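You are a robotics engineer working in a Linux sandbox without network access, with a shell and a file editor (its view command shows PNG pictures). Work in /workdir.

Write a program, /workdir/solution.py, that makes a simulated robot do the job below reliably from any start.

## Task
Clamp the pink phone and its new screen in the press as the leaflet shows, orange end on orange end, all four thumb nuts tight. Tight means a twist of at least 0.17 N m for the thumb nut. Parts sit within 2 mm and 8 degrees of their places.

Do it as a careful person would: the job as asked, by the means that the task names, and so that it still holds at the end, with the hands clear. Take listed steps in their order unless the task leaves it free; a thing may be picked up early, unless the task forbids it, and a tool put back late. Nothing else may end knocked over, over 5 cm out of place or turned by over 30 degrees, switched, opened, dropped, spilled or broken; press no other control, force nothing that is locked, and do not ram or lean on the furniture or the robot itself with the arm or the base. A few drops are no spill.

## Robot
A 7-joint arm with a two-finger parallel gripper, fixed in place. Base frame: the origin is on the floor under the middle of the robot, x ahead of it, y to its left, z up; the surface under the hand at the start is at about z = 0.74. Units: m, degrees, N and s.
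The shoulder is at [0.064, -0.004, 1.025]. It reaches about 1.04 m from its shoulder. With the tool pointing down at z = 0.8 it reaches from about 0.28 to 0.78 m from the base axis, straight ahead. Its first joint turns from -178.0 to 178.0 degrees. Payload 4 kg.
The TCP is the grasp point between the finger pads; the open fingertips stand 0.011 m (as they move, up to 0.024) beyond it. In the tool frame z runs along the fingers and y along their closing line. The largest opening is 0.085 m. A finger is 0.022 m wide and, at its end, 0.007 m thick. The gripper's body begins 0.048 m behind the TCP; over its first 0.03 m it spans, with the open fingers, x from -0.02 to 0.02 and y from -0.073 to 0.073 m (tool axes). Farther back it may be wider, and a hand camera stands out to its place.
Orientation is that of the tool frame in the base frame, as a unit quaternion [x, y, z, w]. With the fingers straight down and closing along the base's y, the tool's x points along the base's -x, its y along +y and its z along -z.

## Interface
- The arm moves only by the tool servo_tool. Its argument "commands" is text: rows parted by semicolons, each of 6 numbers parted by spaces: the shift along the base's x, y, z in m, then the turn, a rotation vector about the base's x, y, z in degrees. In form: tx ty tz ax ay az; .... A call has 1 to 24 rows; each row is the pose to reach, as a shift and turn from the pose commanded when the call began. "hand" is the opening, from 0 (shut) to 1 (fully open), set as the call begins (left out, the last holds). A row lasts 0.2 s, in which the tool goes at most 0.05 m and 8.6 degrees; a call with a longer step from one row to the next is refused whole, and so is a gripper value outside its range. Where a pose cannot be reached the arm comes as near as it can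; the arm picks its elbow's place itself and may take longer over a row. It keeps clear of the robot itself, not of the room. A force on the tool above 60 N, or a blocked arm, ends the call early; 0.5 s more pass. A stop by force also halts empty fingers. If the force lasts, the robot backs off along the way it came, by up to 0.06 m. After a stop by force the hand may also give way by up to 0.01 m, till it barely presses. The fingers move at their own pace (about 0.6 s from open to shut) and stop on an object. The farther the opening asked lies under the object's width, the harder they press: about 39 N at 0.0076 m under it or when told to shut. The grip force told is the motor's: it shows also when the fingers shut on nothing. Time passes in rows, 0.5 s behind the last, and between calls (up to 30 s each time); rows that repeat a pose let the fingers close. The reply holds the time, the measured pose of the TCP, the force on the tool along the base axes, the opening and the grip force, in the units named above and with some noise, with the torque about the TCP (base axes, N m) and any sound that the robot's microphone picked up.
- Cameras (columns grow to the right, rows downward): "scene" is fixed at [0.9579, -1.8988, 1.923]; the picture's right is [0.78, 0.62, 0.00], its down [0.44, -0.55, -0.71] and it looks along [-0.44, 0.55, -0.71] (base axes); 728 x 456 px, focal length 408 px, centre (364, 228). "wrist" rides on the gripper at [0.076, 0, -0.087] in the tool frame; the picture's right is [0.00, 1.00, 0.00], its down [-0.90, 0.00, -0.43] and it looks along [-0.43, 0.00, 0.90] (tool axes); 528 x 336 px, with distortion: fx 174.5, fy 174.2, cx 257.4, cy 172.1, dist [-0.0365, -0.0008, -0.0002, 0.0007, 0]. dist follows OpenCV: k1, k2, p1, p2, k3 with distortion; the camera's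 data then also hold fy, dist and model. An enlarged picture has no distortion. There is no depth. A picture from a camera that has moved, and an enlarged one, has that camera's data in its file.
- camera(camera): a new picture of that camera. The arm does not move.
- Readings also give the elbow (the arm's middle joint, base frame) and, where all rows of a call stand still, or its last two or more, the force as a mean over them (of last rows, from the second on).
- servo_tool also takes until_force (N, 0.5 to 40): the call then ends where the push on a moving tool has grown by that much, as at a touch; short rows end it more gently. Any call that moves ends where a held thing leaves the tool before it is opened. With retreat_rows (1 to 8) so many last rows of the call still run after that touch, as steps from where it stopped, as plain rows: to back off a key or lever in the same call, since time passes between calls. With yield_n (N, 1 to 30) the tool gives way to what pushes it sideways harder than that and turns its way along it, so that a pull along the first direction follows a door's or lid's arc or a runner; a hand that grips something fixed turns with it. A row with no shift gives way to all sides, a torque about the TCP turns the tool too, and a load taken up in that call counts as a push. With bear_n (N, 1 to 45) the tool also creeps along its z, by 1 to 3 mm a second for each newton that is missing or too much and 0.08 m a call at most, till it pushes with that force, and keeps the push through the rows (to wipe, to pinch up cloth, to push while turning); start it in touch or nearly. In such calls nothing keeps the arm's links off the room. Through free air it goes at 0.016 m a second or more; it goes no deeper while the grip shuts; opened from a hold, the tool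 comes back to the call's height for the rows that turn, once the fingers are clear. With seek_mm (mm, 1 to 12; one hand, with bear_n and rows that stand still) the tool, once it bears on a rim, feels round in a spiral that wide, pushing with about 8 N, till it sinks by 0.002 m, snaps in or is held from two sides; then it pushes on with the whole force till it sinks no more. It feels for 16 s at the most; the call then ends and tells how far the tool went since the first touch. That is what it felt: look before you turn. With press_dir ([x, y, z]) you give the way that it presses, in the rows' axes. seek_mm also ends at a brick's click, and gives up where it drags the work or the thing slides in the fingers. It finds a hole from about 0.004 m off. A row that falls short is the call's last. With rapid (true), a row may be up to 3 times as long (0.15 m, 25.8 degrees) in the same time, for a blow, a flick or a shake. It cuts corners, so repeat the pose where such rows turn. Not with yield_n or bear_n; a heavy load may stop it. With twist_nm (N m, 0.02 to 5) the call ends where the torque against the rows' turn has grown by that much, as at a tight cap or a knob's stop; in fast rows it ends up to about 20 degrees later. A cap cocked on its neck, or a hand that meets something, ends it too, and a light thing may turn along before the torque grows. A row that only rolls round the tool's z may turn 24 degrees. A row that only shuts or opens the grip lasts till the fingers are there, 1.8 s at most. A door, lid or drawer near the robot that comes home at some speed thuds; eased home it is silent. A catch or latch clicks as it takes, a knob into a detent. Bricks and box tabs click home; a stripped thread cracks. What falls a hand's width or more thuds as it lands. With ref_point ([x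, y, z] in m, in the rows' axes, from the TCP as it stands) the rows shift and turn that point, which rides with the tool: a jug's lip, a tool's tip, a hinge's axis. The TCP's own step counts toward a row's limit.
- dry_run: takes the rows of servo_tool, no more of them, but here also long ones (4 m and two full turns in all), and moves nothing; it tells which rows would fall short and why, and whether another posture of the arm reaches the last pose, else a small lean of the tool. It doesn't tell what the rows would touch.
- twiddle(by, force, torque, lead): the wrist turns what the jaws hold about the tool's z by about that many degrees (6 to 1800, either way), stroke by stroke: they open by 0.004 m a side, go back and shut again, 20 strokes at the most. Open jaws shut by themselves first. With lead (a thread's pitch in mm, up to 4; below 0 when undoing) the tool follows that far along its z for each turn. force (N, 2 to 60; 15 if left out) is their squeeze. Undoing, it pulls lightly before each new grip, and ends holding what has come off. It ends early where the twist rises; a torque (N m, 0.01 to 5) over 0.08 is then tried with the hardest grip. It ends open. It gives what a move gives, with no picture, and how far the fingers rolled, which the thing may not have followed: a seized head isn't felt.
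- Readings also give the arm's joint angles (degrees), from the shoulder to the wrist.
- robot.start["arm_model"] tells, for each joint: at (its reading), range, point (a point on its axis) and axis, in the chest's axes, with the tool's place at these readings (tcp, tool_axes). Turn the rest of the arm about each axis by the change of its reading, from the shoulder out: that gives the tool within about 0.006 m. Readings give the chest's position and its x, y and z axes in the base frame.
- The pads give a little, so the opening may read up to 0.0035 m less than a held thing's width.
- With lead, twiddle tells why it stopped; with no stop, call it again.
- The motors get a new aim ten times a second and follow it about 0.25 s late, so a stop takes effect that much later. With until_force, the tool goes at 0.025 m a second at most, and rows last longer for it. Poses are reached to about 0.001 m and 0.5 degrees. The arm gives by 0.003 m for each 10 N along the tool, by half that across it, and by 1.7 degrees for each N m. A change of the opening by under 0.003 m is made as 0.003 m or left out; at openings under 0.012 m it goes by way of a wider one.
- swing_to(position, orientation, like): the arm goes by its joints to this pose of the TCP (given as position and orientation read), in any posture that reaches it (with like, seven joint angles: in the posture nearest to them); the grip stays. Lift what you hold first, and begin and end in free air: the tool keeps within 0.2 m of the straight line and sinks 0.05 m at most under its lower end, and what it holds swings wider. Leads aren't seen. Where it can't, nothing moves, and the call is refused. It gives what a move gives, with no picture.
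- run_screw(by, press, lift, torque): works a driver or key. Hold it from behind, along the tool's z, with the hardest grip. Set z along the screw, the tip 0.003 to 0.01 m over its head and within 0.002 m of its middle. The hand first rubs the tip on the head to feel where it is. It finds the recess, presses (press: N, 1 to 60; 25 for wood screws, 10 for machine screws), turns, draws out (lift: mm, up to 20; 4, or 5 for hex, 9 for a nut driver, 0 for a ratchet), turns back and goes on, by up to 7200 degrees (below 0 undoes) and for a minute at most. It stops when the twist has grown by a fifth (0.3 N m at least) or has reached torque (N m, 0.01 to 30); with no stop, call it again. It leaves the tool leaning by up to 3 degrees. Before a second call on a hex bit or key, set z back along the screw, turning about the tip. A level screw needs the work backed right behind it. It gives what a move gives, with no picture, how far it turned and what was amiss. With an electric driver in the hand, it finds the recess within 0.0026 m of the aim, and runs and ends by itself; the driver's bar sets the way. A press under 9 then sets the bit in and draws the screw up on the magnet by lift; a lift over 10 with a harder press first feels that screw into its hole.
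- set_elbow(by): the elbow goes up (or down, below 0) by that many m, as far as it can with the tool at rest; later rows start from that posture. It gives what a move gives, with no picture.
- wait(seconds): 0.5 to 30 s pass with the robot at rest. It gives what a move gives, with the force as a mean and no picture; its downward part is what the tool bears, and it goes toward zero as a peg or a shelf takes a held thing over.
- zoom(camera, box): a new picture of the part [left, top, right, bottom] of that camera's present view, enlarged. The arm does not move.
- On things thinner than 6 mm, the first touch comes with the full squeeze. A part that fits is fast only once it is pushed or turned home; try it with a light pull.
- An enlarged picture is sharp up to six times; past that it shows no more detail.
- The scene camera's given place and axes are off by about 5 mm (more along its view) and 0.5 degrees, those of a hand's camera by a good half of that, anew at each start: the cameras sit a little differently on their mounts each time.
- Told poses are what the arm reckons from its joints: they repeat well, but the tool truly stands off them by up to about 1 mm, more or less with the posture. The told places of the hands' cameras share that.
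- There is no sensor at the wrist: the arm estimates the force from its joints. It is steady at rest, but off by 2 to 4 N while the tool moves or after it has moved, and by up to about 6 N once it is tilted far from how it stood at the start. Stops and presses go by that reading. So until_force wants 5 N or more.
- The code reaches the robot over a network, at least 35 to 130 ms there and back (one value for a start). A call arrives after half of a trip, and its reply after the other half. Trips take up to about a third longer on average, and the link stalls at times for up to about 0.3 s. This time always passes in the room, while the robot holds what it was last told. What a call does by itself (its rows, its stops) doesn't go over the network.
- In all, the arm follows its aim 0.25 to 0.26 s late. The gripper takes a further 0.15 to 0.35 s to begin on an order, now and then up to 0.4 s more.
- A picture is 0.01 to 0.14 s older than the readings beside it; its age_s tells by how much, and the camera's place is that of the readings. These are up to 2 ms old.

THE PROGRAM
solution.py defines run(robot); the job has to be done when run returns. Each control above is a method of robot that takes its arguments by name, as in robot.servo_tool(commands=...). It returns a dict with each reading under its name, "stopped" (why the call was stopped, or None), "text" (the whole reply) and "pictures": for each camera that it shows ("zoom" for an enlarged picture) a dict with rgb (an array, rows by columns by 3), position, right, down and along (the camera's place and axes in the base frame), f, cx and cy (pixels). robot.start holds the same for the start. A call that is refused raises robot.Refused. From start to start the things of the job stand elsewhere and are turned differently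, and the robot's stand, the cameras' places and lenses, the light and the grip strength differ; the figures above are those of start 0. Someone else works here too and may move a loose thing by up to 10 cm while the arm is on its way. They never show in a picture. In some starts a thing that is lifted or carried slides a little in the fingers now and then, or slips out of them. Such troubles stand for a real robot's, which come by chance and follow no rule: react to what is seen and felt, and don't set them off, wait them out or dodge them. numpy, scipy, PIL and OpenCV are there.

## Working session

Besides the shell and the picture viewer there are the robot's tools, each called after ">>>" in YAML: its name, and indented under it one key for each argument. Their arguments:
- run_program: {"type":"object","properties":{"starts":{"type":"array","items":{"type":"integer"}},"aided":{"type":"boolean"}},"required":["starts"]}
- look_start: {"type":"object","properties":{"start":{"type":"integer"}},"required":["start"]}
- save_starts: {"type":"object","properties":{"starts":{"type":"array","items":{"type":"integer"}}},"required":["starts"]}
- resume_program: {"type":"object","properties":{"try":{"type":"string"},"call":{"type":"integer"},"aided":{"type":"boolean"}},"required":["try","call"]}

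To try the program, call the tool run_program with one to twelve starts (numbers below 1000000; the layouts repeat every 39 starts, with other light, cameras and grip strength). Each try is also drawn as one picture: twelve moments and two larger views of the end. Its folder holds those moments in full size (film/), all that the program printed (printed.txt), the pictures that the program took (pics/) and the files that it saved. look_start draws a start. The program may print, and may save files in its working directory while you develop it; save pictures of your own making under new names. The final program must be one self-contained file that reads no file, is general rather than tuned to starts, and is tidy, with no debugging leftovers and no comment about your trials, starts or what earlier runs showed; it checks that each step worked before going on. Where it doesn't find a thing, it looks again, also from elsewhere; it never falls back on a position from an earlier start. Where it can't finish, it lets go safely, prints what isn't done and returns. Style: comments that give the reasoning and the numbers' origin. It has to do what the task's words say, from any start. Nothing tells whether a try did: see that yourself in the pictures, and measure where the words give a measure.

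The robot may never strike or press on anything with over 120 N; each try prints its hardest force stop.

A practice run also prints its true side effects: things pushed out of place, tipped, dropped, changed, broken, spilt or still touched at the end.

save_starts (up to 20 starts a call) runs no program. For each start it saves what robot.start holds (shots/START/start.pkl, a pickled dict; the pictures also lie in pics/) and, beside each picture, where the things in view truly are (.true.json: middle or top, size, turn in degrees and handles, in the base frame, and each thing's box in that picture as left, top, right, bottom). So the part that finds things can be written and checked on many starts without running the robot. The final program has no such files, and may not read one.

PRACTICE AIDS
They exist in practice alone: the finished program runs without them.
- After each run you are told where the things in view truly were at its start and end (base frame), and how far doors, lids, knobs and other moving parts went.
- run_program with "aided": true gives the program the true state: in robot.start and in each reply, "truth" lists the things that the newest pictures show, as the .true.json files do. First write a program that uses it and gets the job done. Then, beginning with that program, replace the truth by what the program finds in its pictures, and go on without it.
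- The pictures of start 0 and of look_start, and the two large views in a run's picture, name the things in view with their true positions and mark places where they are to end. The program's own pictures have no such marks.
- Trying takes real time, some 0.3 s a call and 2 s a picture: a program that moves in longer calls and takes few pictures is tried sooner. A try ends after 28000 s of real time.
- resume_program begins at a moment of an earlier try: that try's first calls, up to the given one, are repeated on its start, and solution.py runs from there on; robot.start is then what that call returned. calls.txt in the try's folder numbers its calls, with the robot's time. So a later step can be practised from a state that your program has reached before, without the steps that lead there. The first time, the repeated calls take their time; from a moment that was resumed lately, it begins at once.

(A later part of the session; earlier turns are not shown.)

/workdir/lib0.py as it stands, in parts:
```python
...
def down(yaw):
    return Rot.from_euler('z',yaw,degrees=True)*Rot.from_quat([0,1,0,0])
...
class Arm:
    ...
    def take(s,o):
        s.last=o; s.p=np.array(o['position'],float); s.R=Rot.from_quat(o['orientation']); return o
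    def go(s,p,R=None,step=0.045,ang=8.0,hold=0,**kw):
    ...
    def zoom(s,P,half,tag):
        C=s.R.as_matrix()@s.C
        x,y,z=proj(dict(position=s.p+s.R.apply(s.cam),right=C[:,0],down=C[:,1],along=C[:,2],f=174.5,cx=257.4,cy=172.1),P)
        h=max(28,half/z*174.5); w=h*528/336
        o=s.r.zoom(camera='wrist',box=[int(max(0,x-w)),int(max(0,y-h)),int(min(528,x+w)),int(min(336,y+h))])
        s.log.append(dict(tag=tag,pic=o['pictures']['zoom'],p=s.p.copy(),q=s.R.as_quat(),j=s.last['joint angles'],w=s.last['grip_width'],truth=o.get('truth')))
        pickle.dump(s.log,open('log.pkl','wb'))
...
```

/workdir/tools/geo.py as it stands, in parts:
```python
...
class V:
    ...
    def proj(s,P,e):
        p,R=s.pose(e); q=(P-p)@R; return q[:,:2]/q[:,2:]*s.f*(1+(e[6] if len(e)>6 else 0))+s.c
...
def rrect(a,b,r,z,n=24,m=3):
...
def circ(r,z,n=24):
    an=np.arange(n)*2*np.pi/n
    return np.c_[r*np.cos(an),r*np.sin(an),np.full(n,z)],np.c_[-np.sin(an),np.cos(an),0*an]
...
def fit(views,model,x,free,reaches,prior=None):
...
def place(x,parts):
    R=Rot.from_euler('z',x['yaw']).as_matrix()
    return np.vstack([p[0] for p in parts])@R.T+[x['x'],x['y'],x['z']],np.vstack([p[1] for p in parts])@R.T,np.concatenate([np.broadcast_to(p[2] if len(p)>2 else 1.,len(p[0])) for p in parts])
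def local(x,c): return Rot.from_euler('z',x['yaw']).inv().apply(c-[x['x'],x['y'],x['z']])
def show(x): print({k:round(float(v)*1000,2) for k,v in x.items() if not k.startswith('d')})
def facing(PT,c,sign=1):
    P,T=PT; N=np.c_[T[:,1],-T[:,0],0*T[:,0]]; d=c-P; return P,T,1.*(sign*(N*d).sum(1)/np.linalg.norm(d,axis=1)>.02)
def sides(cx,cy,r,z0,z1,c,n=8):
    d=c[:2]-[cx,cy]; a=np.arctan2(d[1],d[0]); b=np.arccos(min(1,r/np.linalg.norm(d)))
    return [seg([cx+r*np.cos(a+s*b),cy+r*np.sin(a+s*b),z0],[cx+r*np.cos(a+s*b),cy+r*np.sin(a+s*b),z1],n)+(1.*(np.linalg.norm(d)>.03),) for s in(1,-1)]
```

View /workdir/out/a.png

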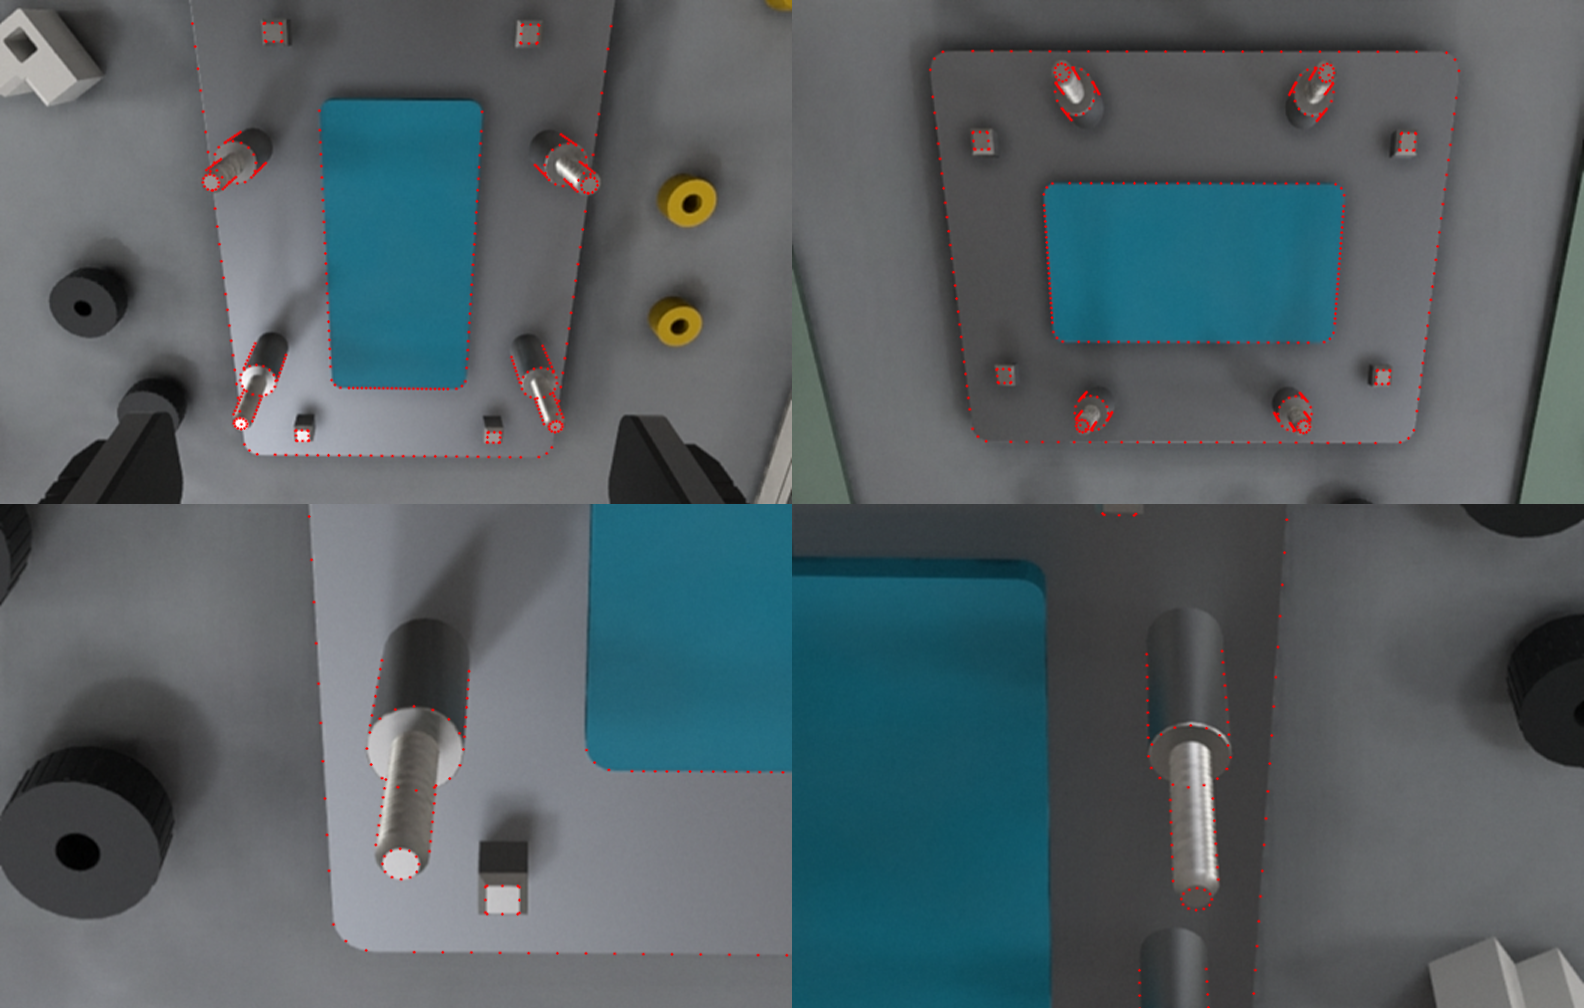

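```bash
cd /workdir; cat > tools/g2.py <<'E'
import sys; sys.path.insert(0,'tools')
from geo import *
L=pickle.load(open('out/geo0.pkl','rb'))
views=[V(l['pic']) for l in L[:18]]
x=pickle.load(open('out/cal0.pkl','rb'))
def m2(x,c):
    c=local(x,c)
    parts=[facing(rrect(x['a'],x['b'],x['r'],x['h']),c,-1),rrect(x['A'],x['B'],x['R'],0)]
    for i in(1,-1):
        for j in (1,-1):
            P,T=rrect(x['pa'],x['pa'],0,x['pz'],3,0); parts.append((P+[i*x['px'],j*x['py'],0],T))
            P,T=rrect(x['pb'],x['pb'],0,0,3,0); parts.append(facing((P+[i*x['px'],j*x['py'],0],T),c))
            o=np.array([i*x['sx'],j*x['sy'],0])
            P,T=circ(x['sr'],x['sz'],12); parts.append((P+o,T))
            P,T=circ(x['cr'],x['cz'],16); parts.append(facing((P+o,T),c))
            P,T=circ(x['cr'],0,16); parts.append(facing((P+o,T),c))
            parts+=sides(o[0],o[1],x['tr'],x['cz']+.005,x['sz'],c)+sides(o[0],o[1],x['cr'],0,x['cz'],c)
    return place(x,parts)
dz=x['z']-.753; x['z']=.753; x['ez']+=dz*.9026; x['ey']-=dz*.4305; x['pb']=.003; x['pa']=.002
cal=['ex','ey','ez','rx','ry','rz','x','y','yaw']
dk=[k for k in x if k[0]=='d']
g=['a','b','h','px','py','pz','sx','sy','sz','cz','pa','pb','sr','cr','tr']
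x,A=fit(views,m2,x,cal+g+dk,[4,3,3,2,2,2],{k:.0003 for k in dk});show(x)
print(np.array([x[k] for k in dk]).reshape(-1,3).T*1000)
x2,A=fit(views,m2,x,cal+g+dk+['ef'],[3,2,2,2],{k:.0003 for k in dk});show(x2)
x2,A=fit(views,m2,x,cal+g+dk+['A','B'],[3,2,2,2],{k:.0003 for k in dk});show(x2)
pickle.dump(x,open('out/cal1.pkl','wb'))
E
python3 tools/g2.py
cat > tools/g3.py <<'E'
import sys; sys.path.insert(0,'tools')
from geo import *
L=pickle.load(open('out/geo0.pkl','rb'))
c0=pickle.load(open('out/cal1.pkl','rb')); e=np.array([c0[k] for k in ('ex','ey','ez','rx','ry','rz')])
def rect(i,cx,cy,z,yaw,hw,hh,sc):
    v=V(L[i]['pic']); X,Y=np.meshgrid(np.arange(-hw*sc,hw*sc)/sc/1000,-np.arange(-hh*sc,hh*sc)/sc/1000)
    P=Rot.from_euler('z',yaw,degrees=True).apply(np.c_[X.ravel(),Y.ravel(),0*X.ravel()])+[cx,cy,z]
    uv=v.proj(P,e).astype(np.float32).reshape(*X.shape,2); im=cv2.remap(v.rgb[:,:,::-1].copy(),uv[...,0],uv[...,1],cv2.INTER_CUBIC)
    im=(255*(im/255.)**.7).astype(np.uint8)
    for k in range(-hw,hw): cv2.line(im,((k+hw)*sc,0),((k+hw)*sc,12 if k%5==0 else 4),(0,0,255))
    for k in range(-hh,hh): cv2.line(im,(0,(k+hh)*sc),(12 if k%5==0 else 4,(k+hh)*sc),(0,0,255))
    return im
top=np.hstack([rect(18,.313,.425,.759,78,15,15,16),rect(19,.313,.425,.759,78,15,15,16),rect(20,.313,.425,.759,78,15,15,16)])
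mid=np.hstack([rect(33,.183,.532,.759,-42,72,35,5),rect(37,.247,.603,.755,-42,72,35,5)])
bot=np.hstack([rect(42,.311,.673,.762,-42,72,35,5),rect(47,.638,.326,.760,-45,72,35,5)])
cv2.imwrite('out/a.png',np.vstack([top,mid,bot]))
E
python3 tools/g3.py
```

```text
median res 0.20984962669101873
{'ex': 0.39, 'ey': 0.74, 'ez': 2.24, 'rx': 3.35, 'ry': -3.68, 'rz': -6.56, 'ef': 0.0, 'x': 434.83, 'y': 463.3, 'z': 753.0, 'yaw': -785.11, 'a': 51.01, 'b': 25.0, 'r': 4.47, 'h': 4.83, 'A': 86.0, 'B': 62.0, 'R': 6.69, 'px': 69.33, 'py': 36.4, 'pz': 9.6, 'pa': 2.38, 'sx': 35.98, 'sy': 46.99, 'sz': 49.38, 'sr': 1.99, 'cz': 24.69, 'cr': 5.92, 'tr': 2.99, 'pb': 2.86}
[[-0.1943 -0.1347  0.0251 -0.0755  0.008  -0.3141  0.0468 -0.0961  0.114   0.3288 -0.1387 -0.1533  0.2162  0.2296 -0.0318 -0.0023  0.1063  0.0661]
 [-0.0596  0.0058 -0.1039  0.0346 -0.0075  0.057   0.0342 -0.0549 -0.1045 -0.0537  0.0783  0.0638 -0.0421 -0.0533  0.0315  0.0618  0.0433  0.0692]
 [-0.0341  0.0217  0.2669  0.2708 -0.1655  0.0827  0.001  -0.0924  0.1235 -0.1553 -0.1665 -0.1346  0.0524 -0.0297 -0.1068 -0.044   0.0208  0.0889]]
median res 0.20661589791462423
{'ex': 0.38, 'ey': 0.64, 'ez': 2.84, 'rx': 3.0, 'ry': -3.69, 'rz': -6.53, 'ef': -2.71, 'x': 434.83, 'y': 463.3, 'z': 753.0, 'yaw': -785.11, 'a': 51.02, 'b': 25.0, 'r': 4.47, 'h': 4.78, 'A': 86.0, 'B': 62.0, 'R': 6.69, 'px': 69.34, 'py': 36.4, 'pz': 9.56, 'pa': 2.38, 'sx': 35.97, 'sy': 46.99, 'sz': 49.29, 'sr': 1.99, 'cz': 24.64, 'cr': 5.92, 'tr': 2.99, 'pb': 2.85}
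median res 0.2056901111541699
{'ex': 0.39, 'ey': 0.74, 'ez': 2.35, 'rx': 3.44, 'ry': -3.69, 'rz': -6.64, 'ef': 0.0, 'x': 434.84, 'y': 463.29, 'z': 753.0, 'yaw': -785.01, 'a': 50.99, 'b': 24.99, 'r': 4.47, 'h': 4.82, 'A': 85.93, 'B': 62.0, 'R': 6.69, 'px': 69.29, 'py': 36.39, 'pz': 9.6, 'pa': 2.37, 'sx': 35.96, 'sy': 46.98, 'sz': 49.35, 'sr': 1.99, 'cz': 24.67, 'cr': 5.92, 'tr': 2.99, 'pb': 2.87}
```

View /workdir/out/a.png

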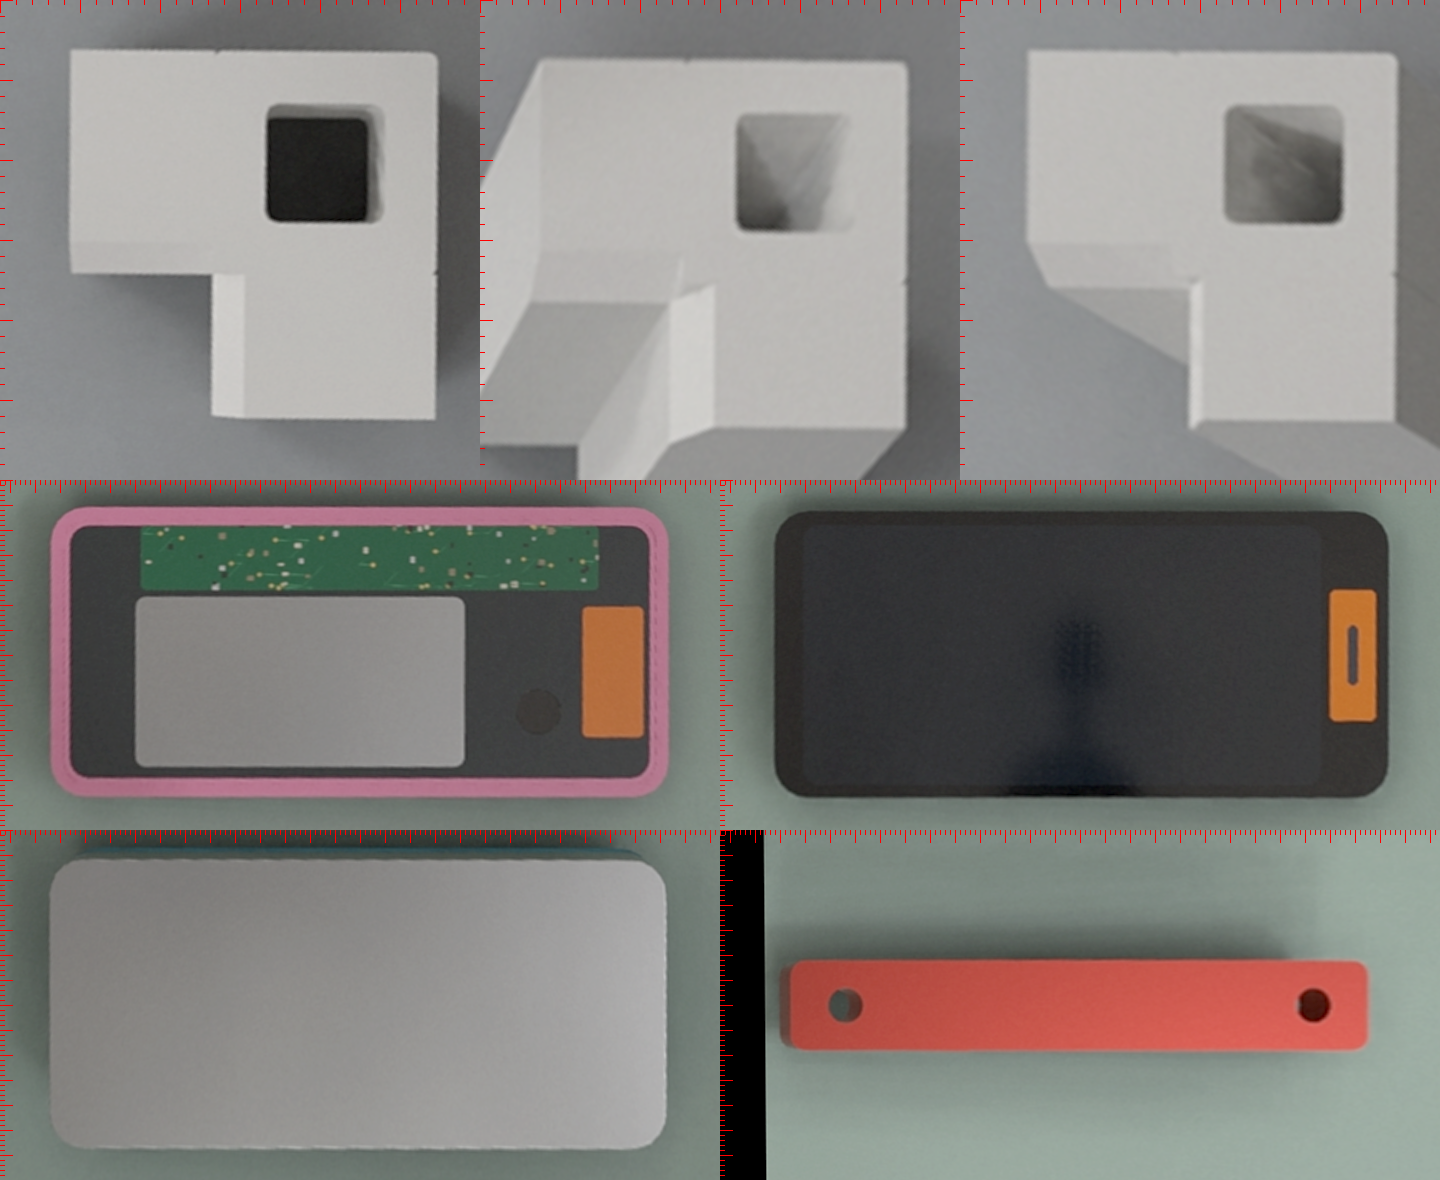

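```bash
cd /workdir
cat lib0.py > solution.py; cat >> solution.py <<'E'
def tip(w): return .011+np.sqrt(.0575**2-(w/2-.0055)**2)-.044
def rz(a): return Rot.from_euler('z',a,degrees=True)
def run(robot):
    a=Arm(robot)
    def say(t,o): print(t,o['stopped'],o['position'],o['contact_force'],o['grip_width'],o['gripper_force'],[l for l in o['text'].split('\n') if l.split(':')[0] not in o])
    def grip(w):
        return a.take(robot.servo_tool(commands='0 0 0 0 0 0',hand=w/.085))
    def hand(tag,half=.022,dz=.017):
        a.zoom(a.p+a.R.apply([0,0,dz]),half,tag)
    def at(p,R):
        a.go(p,R); return a.go(p,R,hold=1)
    P=np.array([.43483,.4633,.754]); F=rz(-45)
    a.go([.42,.44,1.0],down(-45))
    o=robot.zoom(camera='wrist',box=[0,0,528,336]); print(o['text'],o['pictures']['zoom']['f'],o['pictures']['zoom']['cx'])
    say('shut',grip(0))
    say('above',at(P+[0,0,.005+.024+.005],down(-45)))
    o=a.go(a.p-[0,0,.01],step=.0005,until_force=6); say('touch',o); print(o['text'])
    say('wait',a.take(robot.wait(seconds=.5)))
    a.go(a.p+[0,0,.1])
    # side view of the risers
    R=Rot.from_rotvec(np.array([.707,.707,0])*np.radians(40))*down(135)
    a.go([.40,.42,.92],down(-135)); a.go([.40,.42,.92],down(-225),hand=1)
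    a.go([.36,.50,.83],R); a.zoom([.247,.603,.75],.07,'side')
    a.go([.40,.42,.92],down(-225))
    blocks=[([.313,.425,.74],78),([.369,.246,.74],-1),([.471,.237,.745],59),([.565,.196,.745],-41)]
    for k,((c,yaw),(sx,sy,ty)) in enumerate(zip(blocks,[(1,1,0),(-1,1,90),(-1,-1,180),(1,-1,270)])):
        c=np.array(c); turn=(-45+ty-yaw+180)%360-180
        py=min((-45,-225),key=lambda y:abs(y-turn+135)); gy=py-turn
        a.go([*a.p[:2],.86]); a.go([*c[:2],.86],down(-135)); 
        a.go([*c[:2],c[2]+.08],down(gy),hand=.037/.085); a.zoom(c+[0,0,.01],.022,'pre block')
        at(c+[0,0,.004+tip(.023)],down(gy)); say('grip',grip(.018))
        a.go([*c[:2],.86]); a.go([*c[:2],.86],down(-135))
        t=P+F.apply([sx*.0649,sy*.0319,0])
        a.go([*t[:2],.86],down(py)); at(t+[0,0,.004+tip(.023)+.04],down(py)); hand('hand block'); a.zoom(t,.04,'tgt')
        at(t+[0,0,.004+tip(.023)+.012],down(py))
        o=a.go(a.p-[0,0,.014],step=.001,until_force=8); say('insert %.4f'%(t[2]+.004+tip(.023)),o)
        say('open',grip(.032)); a.go(a.p+[0,0,.05]); a.zoom(t,.03,'placed')
    for name,c,h,zt in (('phone',[.183,.532,.752],.007,.005),('screen',[.247,.603,.752],.003,.012),('plate',[.311,.673,.752],.01,.0146)):
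        c=np.array(c)
        a.go([*a.p[:2],.86]); a.go([*c[:2],.86],down(-135)); a.go([*c[:2],.83],down(-42),hand=.072/.085); a.zoom(c,.08,'pre '+name)
        at(c+[0,0,tip(.058)],down(-42)); say('grip',grip(.054))
        a.go([*c[:2],.86]); a.go([*P[:2],.86],down(-45)); t=P+[0,0,zt]; at(t+[0,0,tip(.058)+.04],down(-45)); hand('hand '+name,.08); 
        at(t+[0,0,tip(.058)+.018],down(-45))
        o=a.go(a.p-[0,0,.02],step=.001,until_force=8); say('insert %.4f'%(t[2]+tip(.058)),o)
        say('open',grip(.068)); a.go(a.p+[0,0,.08]); a.zoom(t,.08,'placed')
E
```

```text
(no output)
```

>>> run_program:
  starts: [0]
  aided: true

```text
start 0: the program ran to its end; ended at 188 s after 147 calls; force stops 0; side effects: none; picture: runs/008_start0/film.png
truly, at the start (base frame, m): corner block middle [0.369, 0.246, 0.749], turned -1.0 degrees; corner block middle [0.471, 0.237, 0.754], turned 59.0 degrees; corner block middle [0.313, 0.425, 0.749], turned 78.0 degrees; open pink phone middle [0.183, 0.532, 0.755], turned -42.0 degrees; new glass screen middle [0.247, 0.603, 0.753], turned -42.0 degrees; pressure plate middle [0.311, 0.673, 0.757], turned -42.0 degrees; clamp bar middle [0.638, 0.326, 0.756], turned -45.0 degrees; clamp bar middle [0.677, 0.364, 0.756], turned -45.0 degrees; spring buffer middle [0.459, 0.607, 0.745], turned -111.0 degrees; spring buffer middle [0.492, 0.545, 0.745], turned -46.0 degrees; spring buffer middle [0.493, 0.136, 0.745], turned 149.0 degrees; spring buffer middle [0.529, 0.516, 0.745], turned -103.0 degrees; thumb nut middle [0.369, 0.367, 0.747], turned 30.0 degrees; thumb nut middle [0.517, 0.288, 0.752], turned -63.0 degrees; thumb nut middle [0.413, 0.345, 0.747], turned -140.0 degrees; thumb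 nut middle [0.743, 0.395, 0.747], turned 108.0 degrees
truly, at the end (base frame, m): corner block middle [0.412, 0.532, 0.764], turned 46.0 degrees; corner block middle [0.366, 0.487, 0.764], turned 135.0 degrees; corner block middle [0.503, 0.44, 0.764], turned -46.0 degrees; corner block middle [0.458, 0.395, 0.764], turned -133.0 degrees; open pink phone middle [0.435, 0.464, 0.762], turned -45.0 degrees; new glass screen middle [0.248, 0.604, 0.753], turned -43.0 degrees; pressure plate middle [0.434, 0.463, 0.771], turned -45.0 degrees; clamp bar middle [0.638, 0.326, 0.756], turned -45.0 degrees; clamp bar middle [0.677, 0.364, 0.756], turned -45.0 degrees; spring buffer middle [0.459, 0.607, 0.745], turned -111.0 degrees; spring buffer middle [0.492, 0.545, 0.745], turned -46.0 degrees; spring buffer middle [0.529, 0.516, 0.745], turned -103.0 degrees; thumb nut middle [0.369, 0.367, 0.747], turned 30.0 degrees; thumb nut middle [0.517, 0.288, 0.752], turned -63.0 degrees; thumb nut middle [0.413, 0.345, 0.747], turned -140.0 degrees; screen press base middle [0.435, 0.463, 0.772], turned -45.0 degrees
 as far along as the tool got [0.4349, 0.4635, 0.7828] [-0.6, -1.4, 1.5] 0.0 30.9 []
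time_s: 10.4
position: [0.4349, 0.4635, 0.7828]
orientation: [0.384, 0.923, -0.002, -0.001]
contact_force: [-0.6, -1.4, 1.5]
ft_torque: [-0.01, -0.01, 0.11]
grip_width: 0.0
gripper_force: 30.9
joint angles: [52.1, 53.9, 2.5, 71.2, -2.4, 55.2, 85.5]
elbow: [0.273, 0.2649, 1.2731]
joints allow a turn about the tool's z of: [300.0, -120.0]
chest position: [-0.0001, 0.0, 1.0247]
chest axes: [[1.0, 0.0, 0.0], [0.0, 1.0, 0.0], [0.0, 0.0, 1.0]]
stopped in row 19: the force on the tool changed by as much as was asked; the commanded pose now lies on the row's line, as far along as the tool got
wait None [0.435, 0.4637, 0.7828] [-0.3, -1.0, 0.8] 0.0 30.4 []
grip None [0.3129, 0.4249, 0.7679] [1.7, -1.6, 0.7] 0.0232 19.4 []
insert 0.7822 None [0.5032, 0.4402, 0.7818] [-0.2, -1.2, 3.2] 0.0229 18.3 []
open None [0.5032, 0.4402, 0.78] [0.3, -0.5, 0.8] 0.0324 0.0 []
grip None [0.3701, 0.2462, 0.7676] [0.1, -1.0, 0.2] 0.0232 18.4 []
insert 0.7822 None [0.4117, 0.532, 0.7818] [-0.1, -1.6, 3.2] 0.0232 18.8 []
open None [0.4121, 0.5322, 0.7805] [0.7, -1.6, 1.8] 0.0324 0.0 []
grip None [0.4709, 0.2369, 0.7742] [0.4, -1.4, -0.5] 0.0232 19.2 []
insert 0.7822 None [0.3666, 0.4867, 0.7832] [-0.4, -2.3, 6.7] 0.0232 19.7 []
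open None [0.3665, 0.4865, 0.7831] [0.6, -1.1, 1.7] 0.0324 0.0 []
grip None [0.5653, 0.1962, 0.774] [-0.3, -1.1, 1.0] 0.0229 18.8 []
stopped stopped in row 9: the force on the tool changed by as much as was asked; the commanded pose now lies on the row's line, as far along as the tool got
insert 0.7822 stopped in row 9: the force on the tool changed by as much as was asked; the commanded pose now lies on the row's line, as far along as the tool got [0.4589, 0.3946, 0.7912] [0.4, -0.9, 0.4] 0.0229 18.8 []
open None [0.4584, 0.3952, 0.7913] [0.5, -0.2, 0.1] 0.0324 0.1 []
grip None [0.1833, 0.5326, 0.7716] [0.6, -1.4, 1.9] 0.058 19.1 []
insert 0.7785 None [0.4347, 0.4639, 0.7786] [-0.6, -0.6, 5.3] 0.058 19.2 []
open None [0.4349, 0.4638, 0.7765] [0.4, 0.5, 1.3] 0.0684 0.1 []
grip None [0.247, 0.6021, 0.7718] [-0.2, -1.2, 1.3] 0.0544 0.2 []
insert 0.7855 None [0.4349, 0.464, 0.7855] [-0.3, -2.1, 5.2] 0.0547 1.2 []
open None [0.4346, 0.4638, 0.7858] [0.4, -1.1, 0.5] 0.0684 0.1 []
grip None [0.3113, 0.6729, 0.7714] [0.3, -1.3, 1.4] 0.058 19.1 []
insert 0.7881 None [0.4347, 0.4626, 0.7854] [1.4, -0.7, 0.2] 0.058 18.7 []
open None [0.4348, 0.4627, 0.7856] [1.3, -0.3, 1.1] 0.0688 0.1 []
```

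```bash
cd /workdir; head -20 runs/008_start0/printed.txt | cut -c1-250; cp runs/008_start0/log.pkl out/phys0.pkl; python3 -c "
import cv2,numpy as np,pickle
L=pickle.load(open('out/phys0.pkl','rb'))
print([(i,l['tag']) for i,l in enumerate(L)])
ims=[cv2.resize(L[i]['pic']['rgb'][:,:,::-1],(528,336)) for i in [0,1,2,3,6,16,17,18,19,20,24,25]]
cv2.imwrite('out/a.png',np.vstack([np.hstack(ims[i:i+3]) for i in range(0,12,3)]))
"
```

```text
0.77 times; it has an f, cx and cy of its own 135.1 253.8
shut None [0.4201, 0.4398, 1.0001] [0.1, -0.7, 0.3] 0.0 30.5 []
above None [0.4354, 0.4639, 0.7887] [0.4, -1.0, 0.3] 0.0 30.7 []
stopped stopped in row 19: the force on the tool changed by as much as was asked; the commanded pose now lies on the row's line, as far along as the tool got
touch stopped in row 19: the force on the tool changed by as much as was asked; the commanded pose now lies on the row's line, as far along as the tool got [0.4349, 0.4635, 0.7828] [-0.6, -1.4, 1.5] 0.0 30.9 []
time_s: 10.4
position: [0.4349, 0.4635, 0.7828]
orientation: [0.384, 0.923, -0.002, -0.001]
contact_force: [-0.6, -1.4, 1.5]
ft_torque: [-0.01, -0.01, 0.11]
grip_width: 0.0
gripper_force: 30.9
joint angles: [52.1, 53.9, 2.5, 71.2, -2.4, 55.2, 85.5]
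elbow: [0.273, 0.2649, 1.2731]
joints allow a turn about the tool's z of: [300.0, -120.0]
chest position: [-0.0001, 0.0, 1.0247]
chest axes: [[1.0, 0.0, 0.0], [0.0, 1.0, 0.0], [0.0, 0.0, 1.0]]
stopped in row 19: the force on the tool changed by as much as was asked; the commanded pose now lies on the row's line, as far along as the tool got
wait None [0.435, 0.4637, 0.7828] [-0.3, -1.0, 0.8] 0.0 30.4 []
grip None [0.3129, 0.4249, 0.7679] [1.7, -1.6, 0.7] 0.0232 19.4 []
[(0, 'side'), (1, 'pre block'), (2, 'hand block'), (3, 'tgt'), (4, 'placed'), (5, 'pre block'), (6, 'hand block'), (7, 'tgt'), (8, 'placed'), (9, 'pre block'), (10, 'hand block'), (11, 'tgt'), (12, 'placed'), (13, 'pre block'), (14, 'hand block'), (15, 'tgt'), (16, 'placed'), (17, 'pre phone'), (18, 'hand phone'), (19, 'placed'), (20, 'pre screen'), (21, 'hand screen'), (22, 'placed'), (23, 'pre plate'), (24, 'hand plate'), (25, 'placed')]
```

View /workdir/out/a.png

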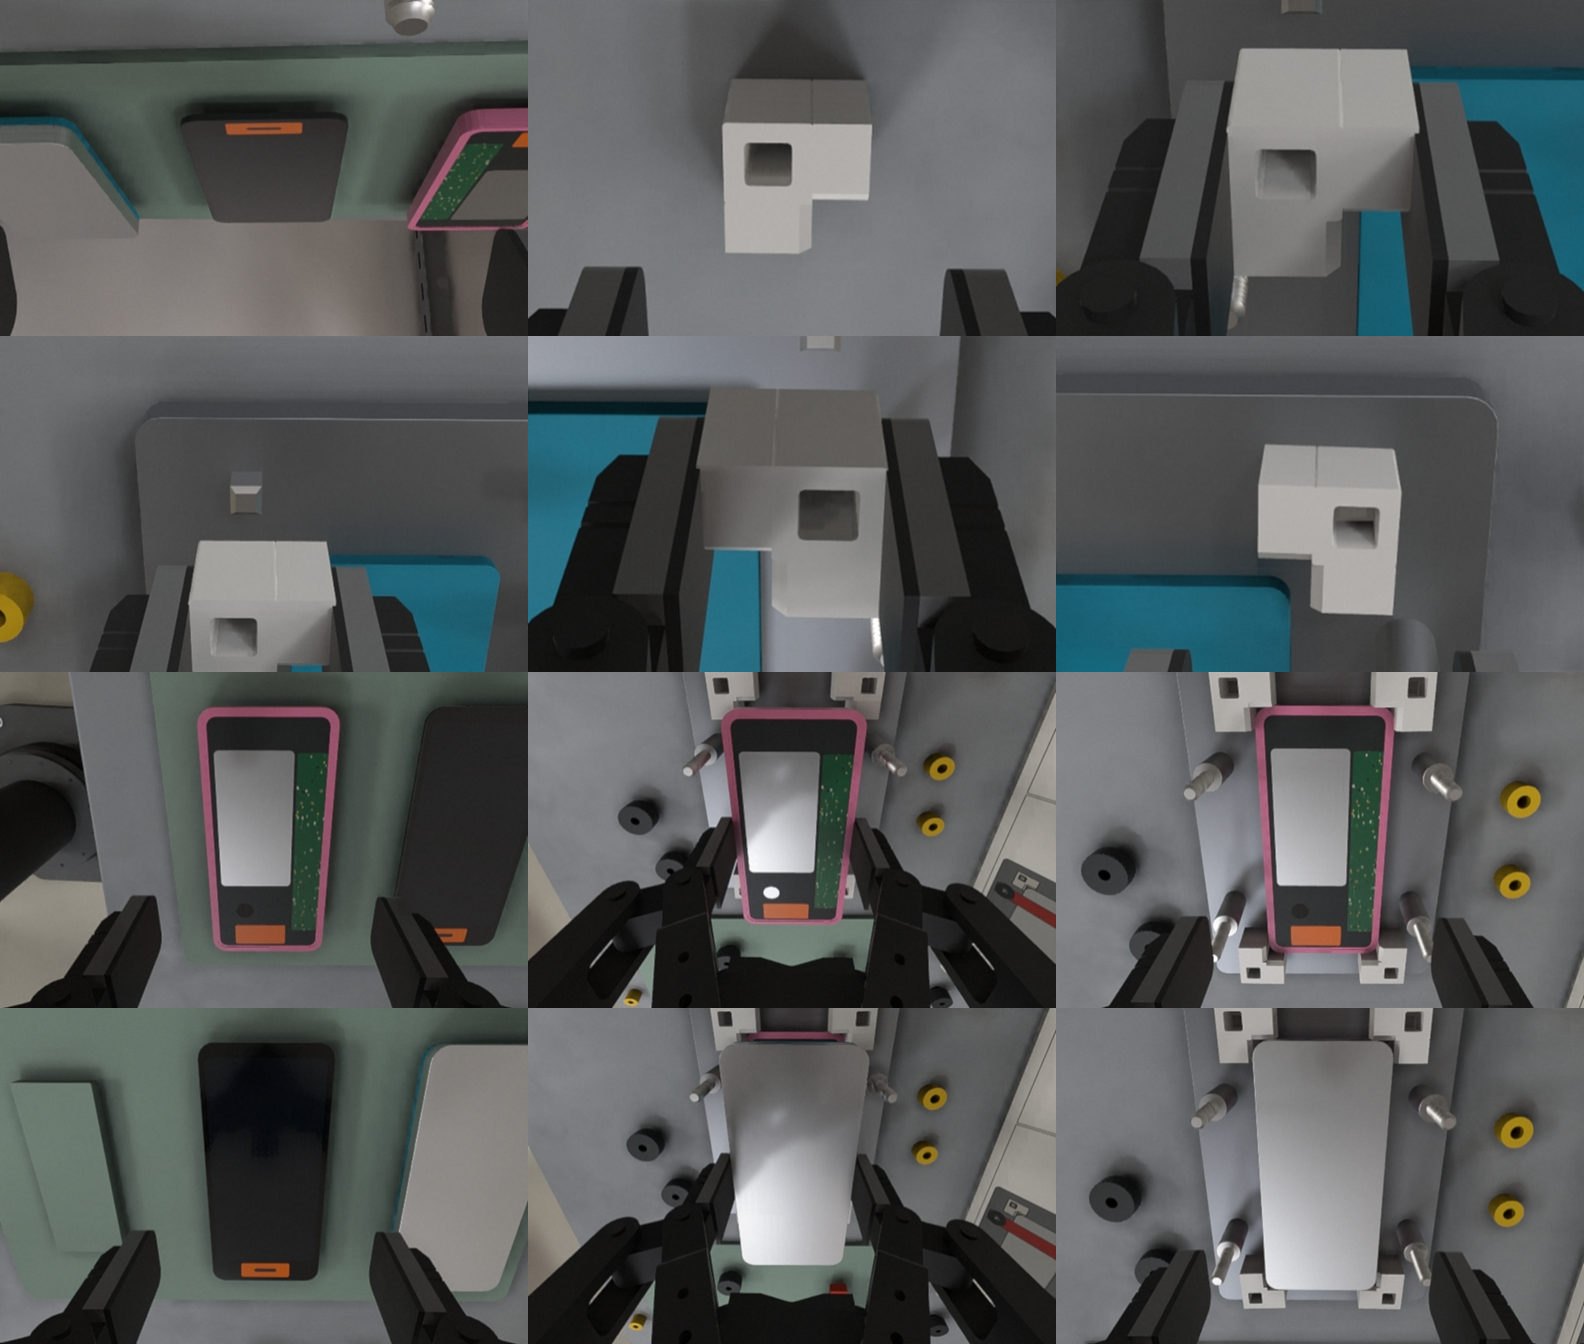

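```bash
cd /workdir; grep zoom runs/008_start0/calls.txt | sed -n 21p; cat lib0.py > solution.py; cat >> solution.py <<'E'
def tip(w): return .011+np.sqrt(.0575**2-(w/2-.0055)**2)-.044
def rz(a): return Rot.from_euler('z',a,degrees=True)
def run(robot):
    a=Arm(robot)
    def say(t,o): print(t,(o['stopped'] or '')[:40],o['position'],o['contact_force'],o['ft_torque'],o['grip_width'],o['gripper_force'],[l for l in o['text'].split('\n') if l.split(':')[0] not in o and 'as much as was asked' not in l],{k:v for k,v in o.items() if k not in robot.start and k not in('truth','joints allow a turn about the tool\'s z of')})
    def grip(w):
        return a.take(robot.servo_tool(commands='0 0 0 0 0 0',hand=w/.085))
    def hand(tag,half=.022,dz=.017):
        a.zoom(a.p+a.R.apply([0,0,dz]),half,tag)
    def at(p,R):
        a.go(p,R); return a.go(p,R,hold=1)
    P=np.array([.43483,.4633,.754]); F=rz(-45)
    for name,c,dp,zt,y in (('screen',[.248,.604,.752],.002,.012,-43),('plate',[.311,.673,.752],0,.0146,-42)):
        c=np.array(c)
        a.go([*a.p[:2],.86]); a.go([*c[:2],.86],down(-45)); a.go([*c[:2],.83],down(y),hand=.072/.085); a.zoom(c,.08,'pre '+name)
        at(c+[0,0,tip(.058)-dp],down(y)); say('grip',grip(.054))
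        a.go([*c[:2],.86]); a.go([*P[:2],.86],down(-45)); t=P+[0,0,zt]; at(t+[0,0,tip(.058)+.04],down(-45)); hand('hand '+name,.065); 
        at(t+[0,0,tip(.058)+.012],down(-45))
        o=a.go(a.p-[0,0,.018],step=.001,until_force=7); say('insert %.4f'%(t[2]+tip(.058)-dp),o)
        say('open',grip(.068)); a.go(a.p+[0,0,.08]); a.zoom(t,.08,'placed')
    for c,sx in (([.638,.3256,.752],-1),([.6768,.3644,.752],1)):
        c=np.array(c)
        a.go([*a.p[:2],.86]); a.go([*c[:2],.86],down(-45)); a.go([*c[:2],.83],down(-45),hand=.034/.085); a.zoom(c,.06,'pre bar')
        at(c+[0,0,tip(.018)+.001],down(-45)); say('grip',grip(.013))
        t=P+F.apply([sx*.036,0,.0247])
        a.go([*c[:2],.87]); a.go([*t[:2],.87],down(-135)); at(t+[0,0,tip(.018)+.06],down(-135)); hand('hand bar',.06); 
        at(t+[0,0,tip(.018)+.03],down(-135))
        o=a.go(a.p-[0,0,.034],step=.0015,until_force=8); say('insert %.4f'%(t[2]+tip(.018)+.001),o)
        say('open',grip(.03)); a.go(a.p+[0,0,.08]); a.zoom(t,.08,'placed')
    for c,(sx,sy) in zip(([.459,.607,.74],[.492,.545,.74],[.529,.516,.74],[.493,.136,.74]),((1,1),(-1,1),(-1,-1),(1,-1))):
        c=np.array(c)
        a.go([*a.p[:2],.86]); a.go([*c[:2],.86],down(-135)); a.go([*c[:2],.82],down(-135),hand=.028/.085); a.zoom(c,.03,'pre buf')
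        at(c+[0,0,tip(.016)+.0015],down(-135)); say('grip',grip(.012))
        t=P+F.apply([sx*.036,sy*.047,.0327])
        a.go([*c[:2],.86]); a.go([*t[:2],.86],down(-135)); at(t+[0,0,tip(.016)+.05],down(-135)); hand('hand buf',.022); a.zoom(t,.04,'tgt')
        at(t+[0,0,tip(.016)+.022],down(-135))
        o=a.go(a.p-[0,0,.024],step=.001,until_force=8); say('insert %.4f'%(t[2]+tip(.016)+.0015),o)
        say('open',grip(.026)); a.go(a.p+[0,0,.06]); a.zoom(t,.04,'placed')
    for c,(sx,sy) in zip(([.369,.367,.74],[.413,.345,.74]),((-1,-1),(1,-1))):
        c=np.array(c)
        a.go([*a.p[:2],.87]); a.go([*c[:2],.87],down(-135)); a.go([*c[:2],.82],down(-45),hand=.036/.085); a.zoom(c,.03,'pre nut')
        at(c+[0,0,tip(.024)+.002],down(-45)); say('grip',grip(.019))
        t=P+F.apply([sx*.036,sy*.047,.0494])
        a.go([*c[:2],.87]); a.go([*t[:2],.87],down(-135)); at(t+[0,0,tip(.024)+.035],down(-135)); hand('hand nut',.022); a.zoom(t,.04,'tgt')
        at(t+[0,0,tip(.024)+.006],down(-135))
        o=a.go(a.p-[0,0,.015],step=.0007,until_force=6); say('insert, tip at %.4f'%(t[2]+tip(.024)+.002),o)
        for k in range(4):
            o=a.take(robot.twiddle(by=900,lead=1.0,torque=.22)); say('tw',o); hand('tw',.03)
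        a.go(a.p+[0,0,.06]); a.zoom(t,.04,'placed')
E
```

```text
111 139.0 s zoom
```

>>> resume_program:
  try: "008_start0"
  call: 111
  aided: true

```text
start 0: the program ran to its end; ended at 722 s after 204 calls; force stops 0; side effects: none; picture: runs/009_start0/film.png
truly, at the start (base frame, m): corner block middle [0.369, 0.246, 0.749], turned -1.0 degrees; corner block middle [0.471, 0.237, 0.754], turned 59.0 degrees; corner block middle [0.313, 0.425, 0.749], turned 78.0 degrees; open pink phone middle [0.183, 0.532, 0.755], turned -42.0 degrees; new glass screen middle [0.247, 0.603, 0.753], turned -42.0 degrees; pressure plate middle [0.311, 0.673, 0.757], turned -42.0 degrees; clamp bar middle [0.638, 0.326, 0.756], turned -45.0 degrees; clamp bar middle [0.677, 0.364, 0.756], turned -45.0 degrees; spring buffer middle [0.459, 0.607, 0.745], turned -111.0 degrees; spring buffer middle [0.492, 0.545, 0.745], turned -46.0 degrees; spring buffer middle [0.493, 0.136, 0.745], turned 149.0 degrees; spring buffer middle [0.529, 0.516, 0.745], turned -103.0 degrees; thumb nut middle [0.369, 0.367, 0.747], turned 30.0 degrees; thumb nut middle [0.517, 0.288, 0.752], turned -63.0 degrees; thumb nut middle [0.413, 0.345, 0.747], turned -140.0 degrees; thumb nut middle [0.743, 0.395, 0.747], turned 108.0 degrees
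truly, at the end (base frame, m): corner block middle [0.411, 0.532, 0.764], turned 46.0 degrees; corner block middle [0.366, 0.486, 0.764], turned 135.0 degrees; corner block middle [0.503, 0.44, 0.764], turned -47.0 degrees; corner block middle [0.458, 0.394, 0.764], turned -136.0 degrees; pressure plate middle [0.435, 0.464, 0.774], turned -45.0 degrees; clamp bar middle [0.41, 0.488, 0.783], turned -135.0 degrees; clamp bar middle [0.46, 0.437, 0.783], turned -135.0 degrees; spring buffer middle [0.494, 0.471, 0.792], turned -112.0 degrees; spring buffer middle [0.443, 0.521, 0.792], turned -46.0 degrees; spring buffer middle [0.428, 0.405, 0.792], turned 158.0 degrees; spring buffer middle [0.376, 0.455, 0.792], turned -104.0 degrees; thumb nut middle [0.376, 0.455, 0.804], turned 62.0 degrees; thumb nut middle [0.517, 0.288, 0.752], turned -63.0 degrees; thumb nut middle [0.427, 0.404, 0.804], turned -113.0 degrees; thumb nut middle [0.743, 0.395, 0.747], turned 108.0 degrees; screen press base middle [0.435, 0.463, 0.772], turned -45.0 degrees
 -0.3, 0.1] [0.09, -0.02, 0.15] 0.0232 19.3 [] {'mean force': [0.37, -0.27, 0.12]}
stopped stopped in row 12: the force on the tool changed by as much as was asked; the commanded pose now lies on the row's line, as far along as the tool got
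insert, tip at 0.8295 stopped in row 12: the force on the tool [0.3761, 0.4552, 0.8286] [0.9, -0.4, 1.4] [-0.03, 0.34, 0.12] 0.0232 18.6 [] {'stopped in row 12': "the force on the tool changed by as much as was asked; the commanded pose now lies on the row's line, as far along as the tool got"}
tw  [0.3762, 0.4545, 0.8268] [1.0, -0.9, 1.5] [-0.03, -0.04, -0.12] 0.0353 0.0 [] {'mean force': [1.05, -0.96, 1.51], 'fingers rolled': 900.0, 'strokes': 6}
tw  [0.3764, 0.4547, 0.8252] [0.1, -0.3, 1.6] [0.0, 0.16, 0.14] 0.0353 0.0 [] {'mean force': [0.1, -0.44, 1.51], 'fingers rolled': 900.0, 'strokes': 6}
tw the twist at the wrist rose to the torqu [0.3769, 0.4552, 0.8248] [-0.2, -0.8, 1.5] [-0.07, 0.0, 0.0] 0.0353 0.0 [] {'mean force': [-0.18, -0.74, 1.43], 'fingers rolled': 219.0, 'strokes': 4}
tw the twist at the wrist rose to the torqu [0.3768, 0.4553, 0.8249] [0.4, -0.1, 0.7] [-0.06, 0.26, -0.01] 0.0353 0.0 [] {'mean force': [0.43, -0.12, 0.69], 'fingers rolled': 0.0, 'strokes': 2}
grip  [0.4132, 0.3445, 0.7668] [0.5, -0.1, 1.6] [-0.19, 0.16, 0.21] 0.0239 19.4 [] {'mean force': [0.5, -0.06, 1.55]}
stopped stopped in row 8: the force on the tool changed by as much as was asked; the commanded pose now lies on the row's line, as far along as the tool got
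insert, tip at 0.8295 stopped in row 8: the force on the tool  [0.4271, 0.4044, 0.8292] [0.9, -1.7, 1.3] [-0.06, 0.24, 0.11] 0.0239 19.1 [] {'stopped in row 8': "the force on the tool changed by as much as was asked; the commanded pose now lies on the row's line, as far along as the tool got"}
tw  [0.4272, 0.404, 0.8275] [0.4, -0.5, 1.0] [0.02, -0.03, -0.02] 0.0356 0.1 [] {'mean force': [0.53, -0.5, 1.02], 'fingers rolled': 900.0, 'strokes': 6}
tw  [0.4268, 0.4043, 0.8256] [0.9, -0.8, 1.3] [-0.05, 0.2, 0.0] 0.0356 0.0 [] {'mean force': [0.86, -0.92, 1.23], 'fingers rolled': 900.0, 'strokes': 6}
tw the twist at the wrist rose to the torqu [0.4271, 0.4045, 0.8246] [1.3, -1.0, 1.5] [-0.04, 0.22, 0.17] 0.0353 0.0 [] {'mean force': [1.16, -0.92, 1.46], 'fingers rolled': 229.0, 'strokes': 4}
tw the twist at the wrist rose to the torqu [0.4271, 0.4045, 0.8247] [1.6, -0.3, 0.5] [-0.13, 0.13, 0.09] 0.0353 0.1 [] {'mean force': [1.51, -0.36, 0.45], 'fingers rolled': 0.0, 'strokes': 2}
```

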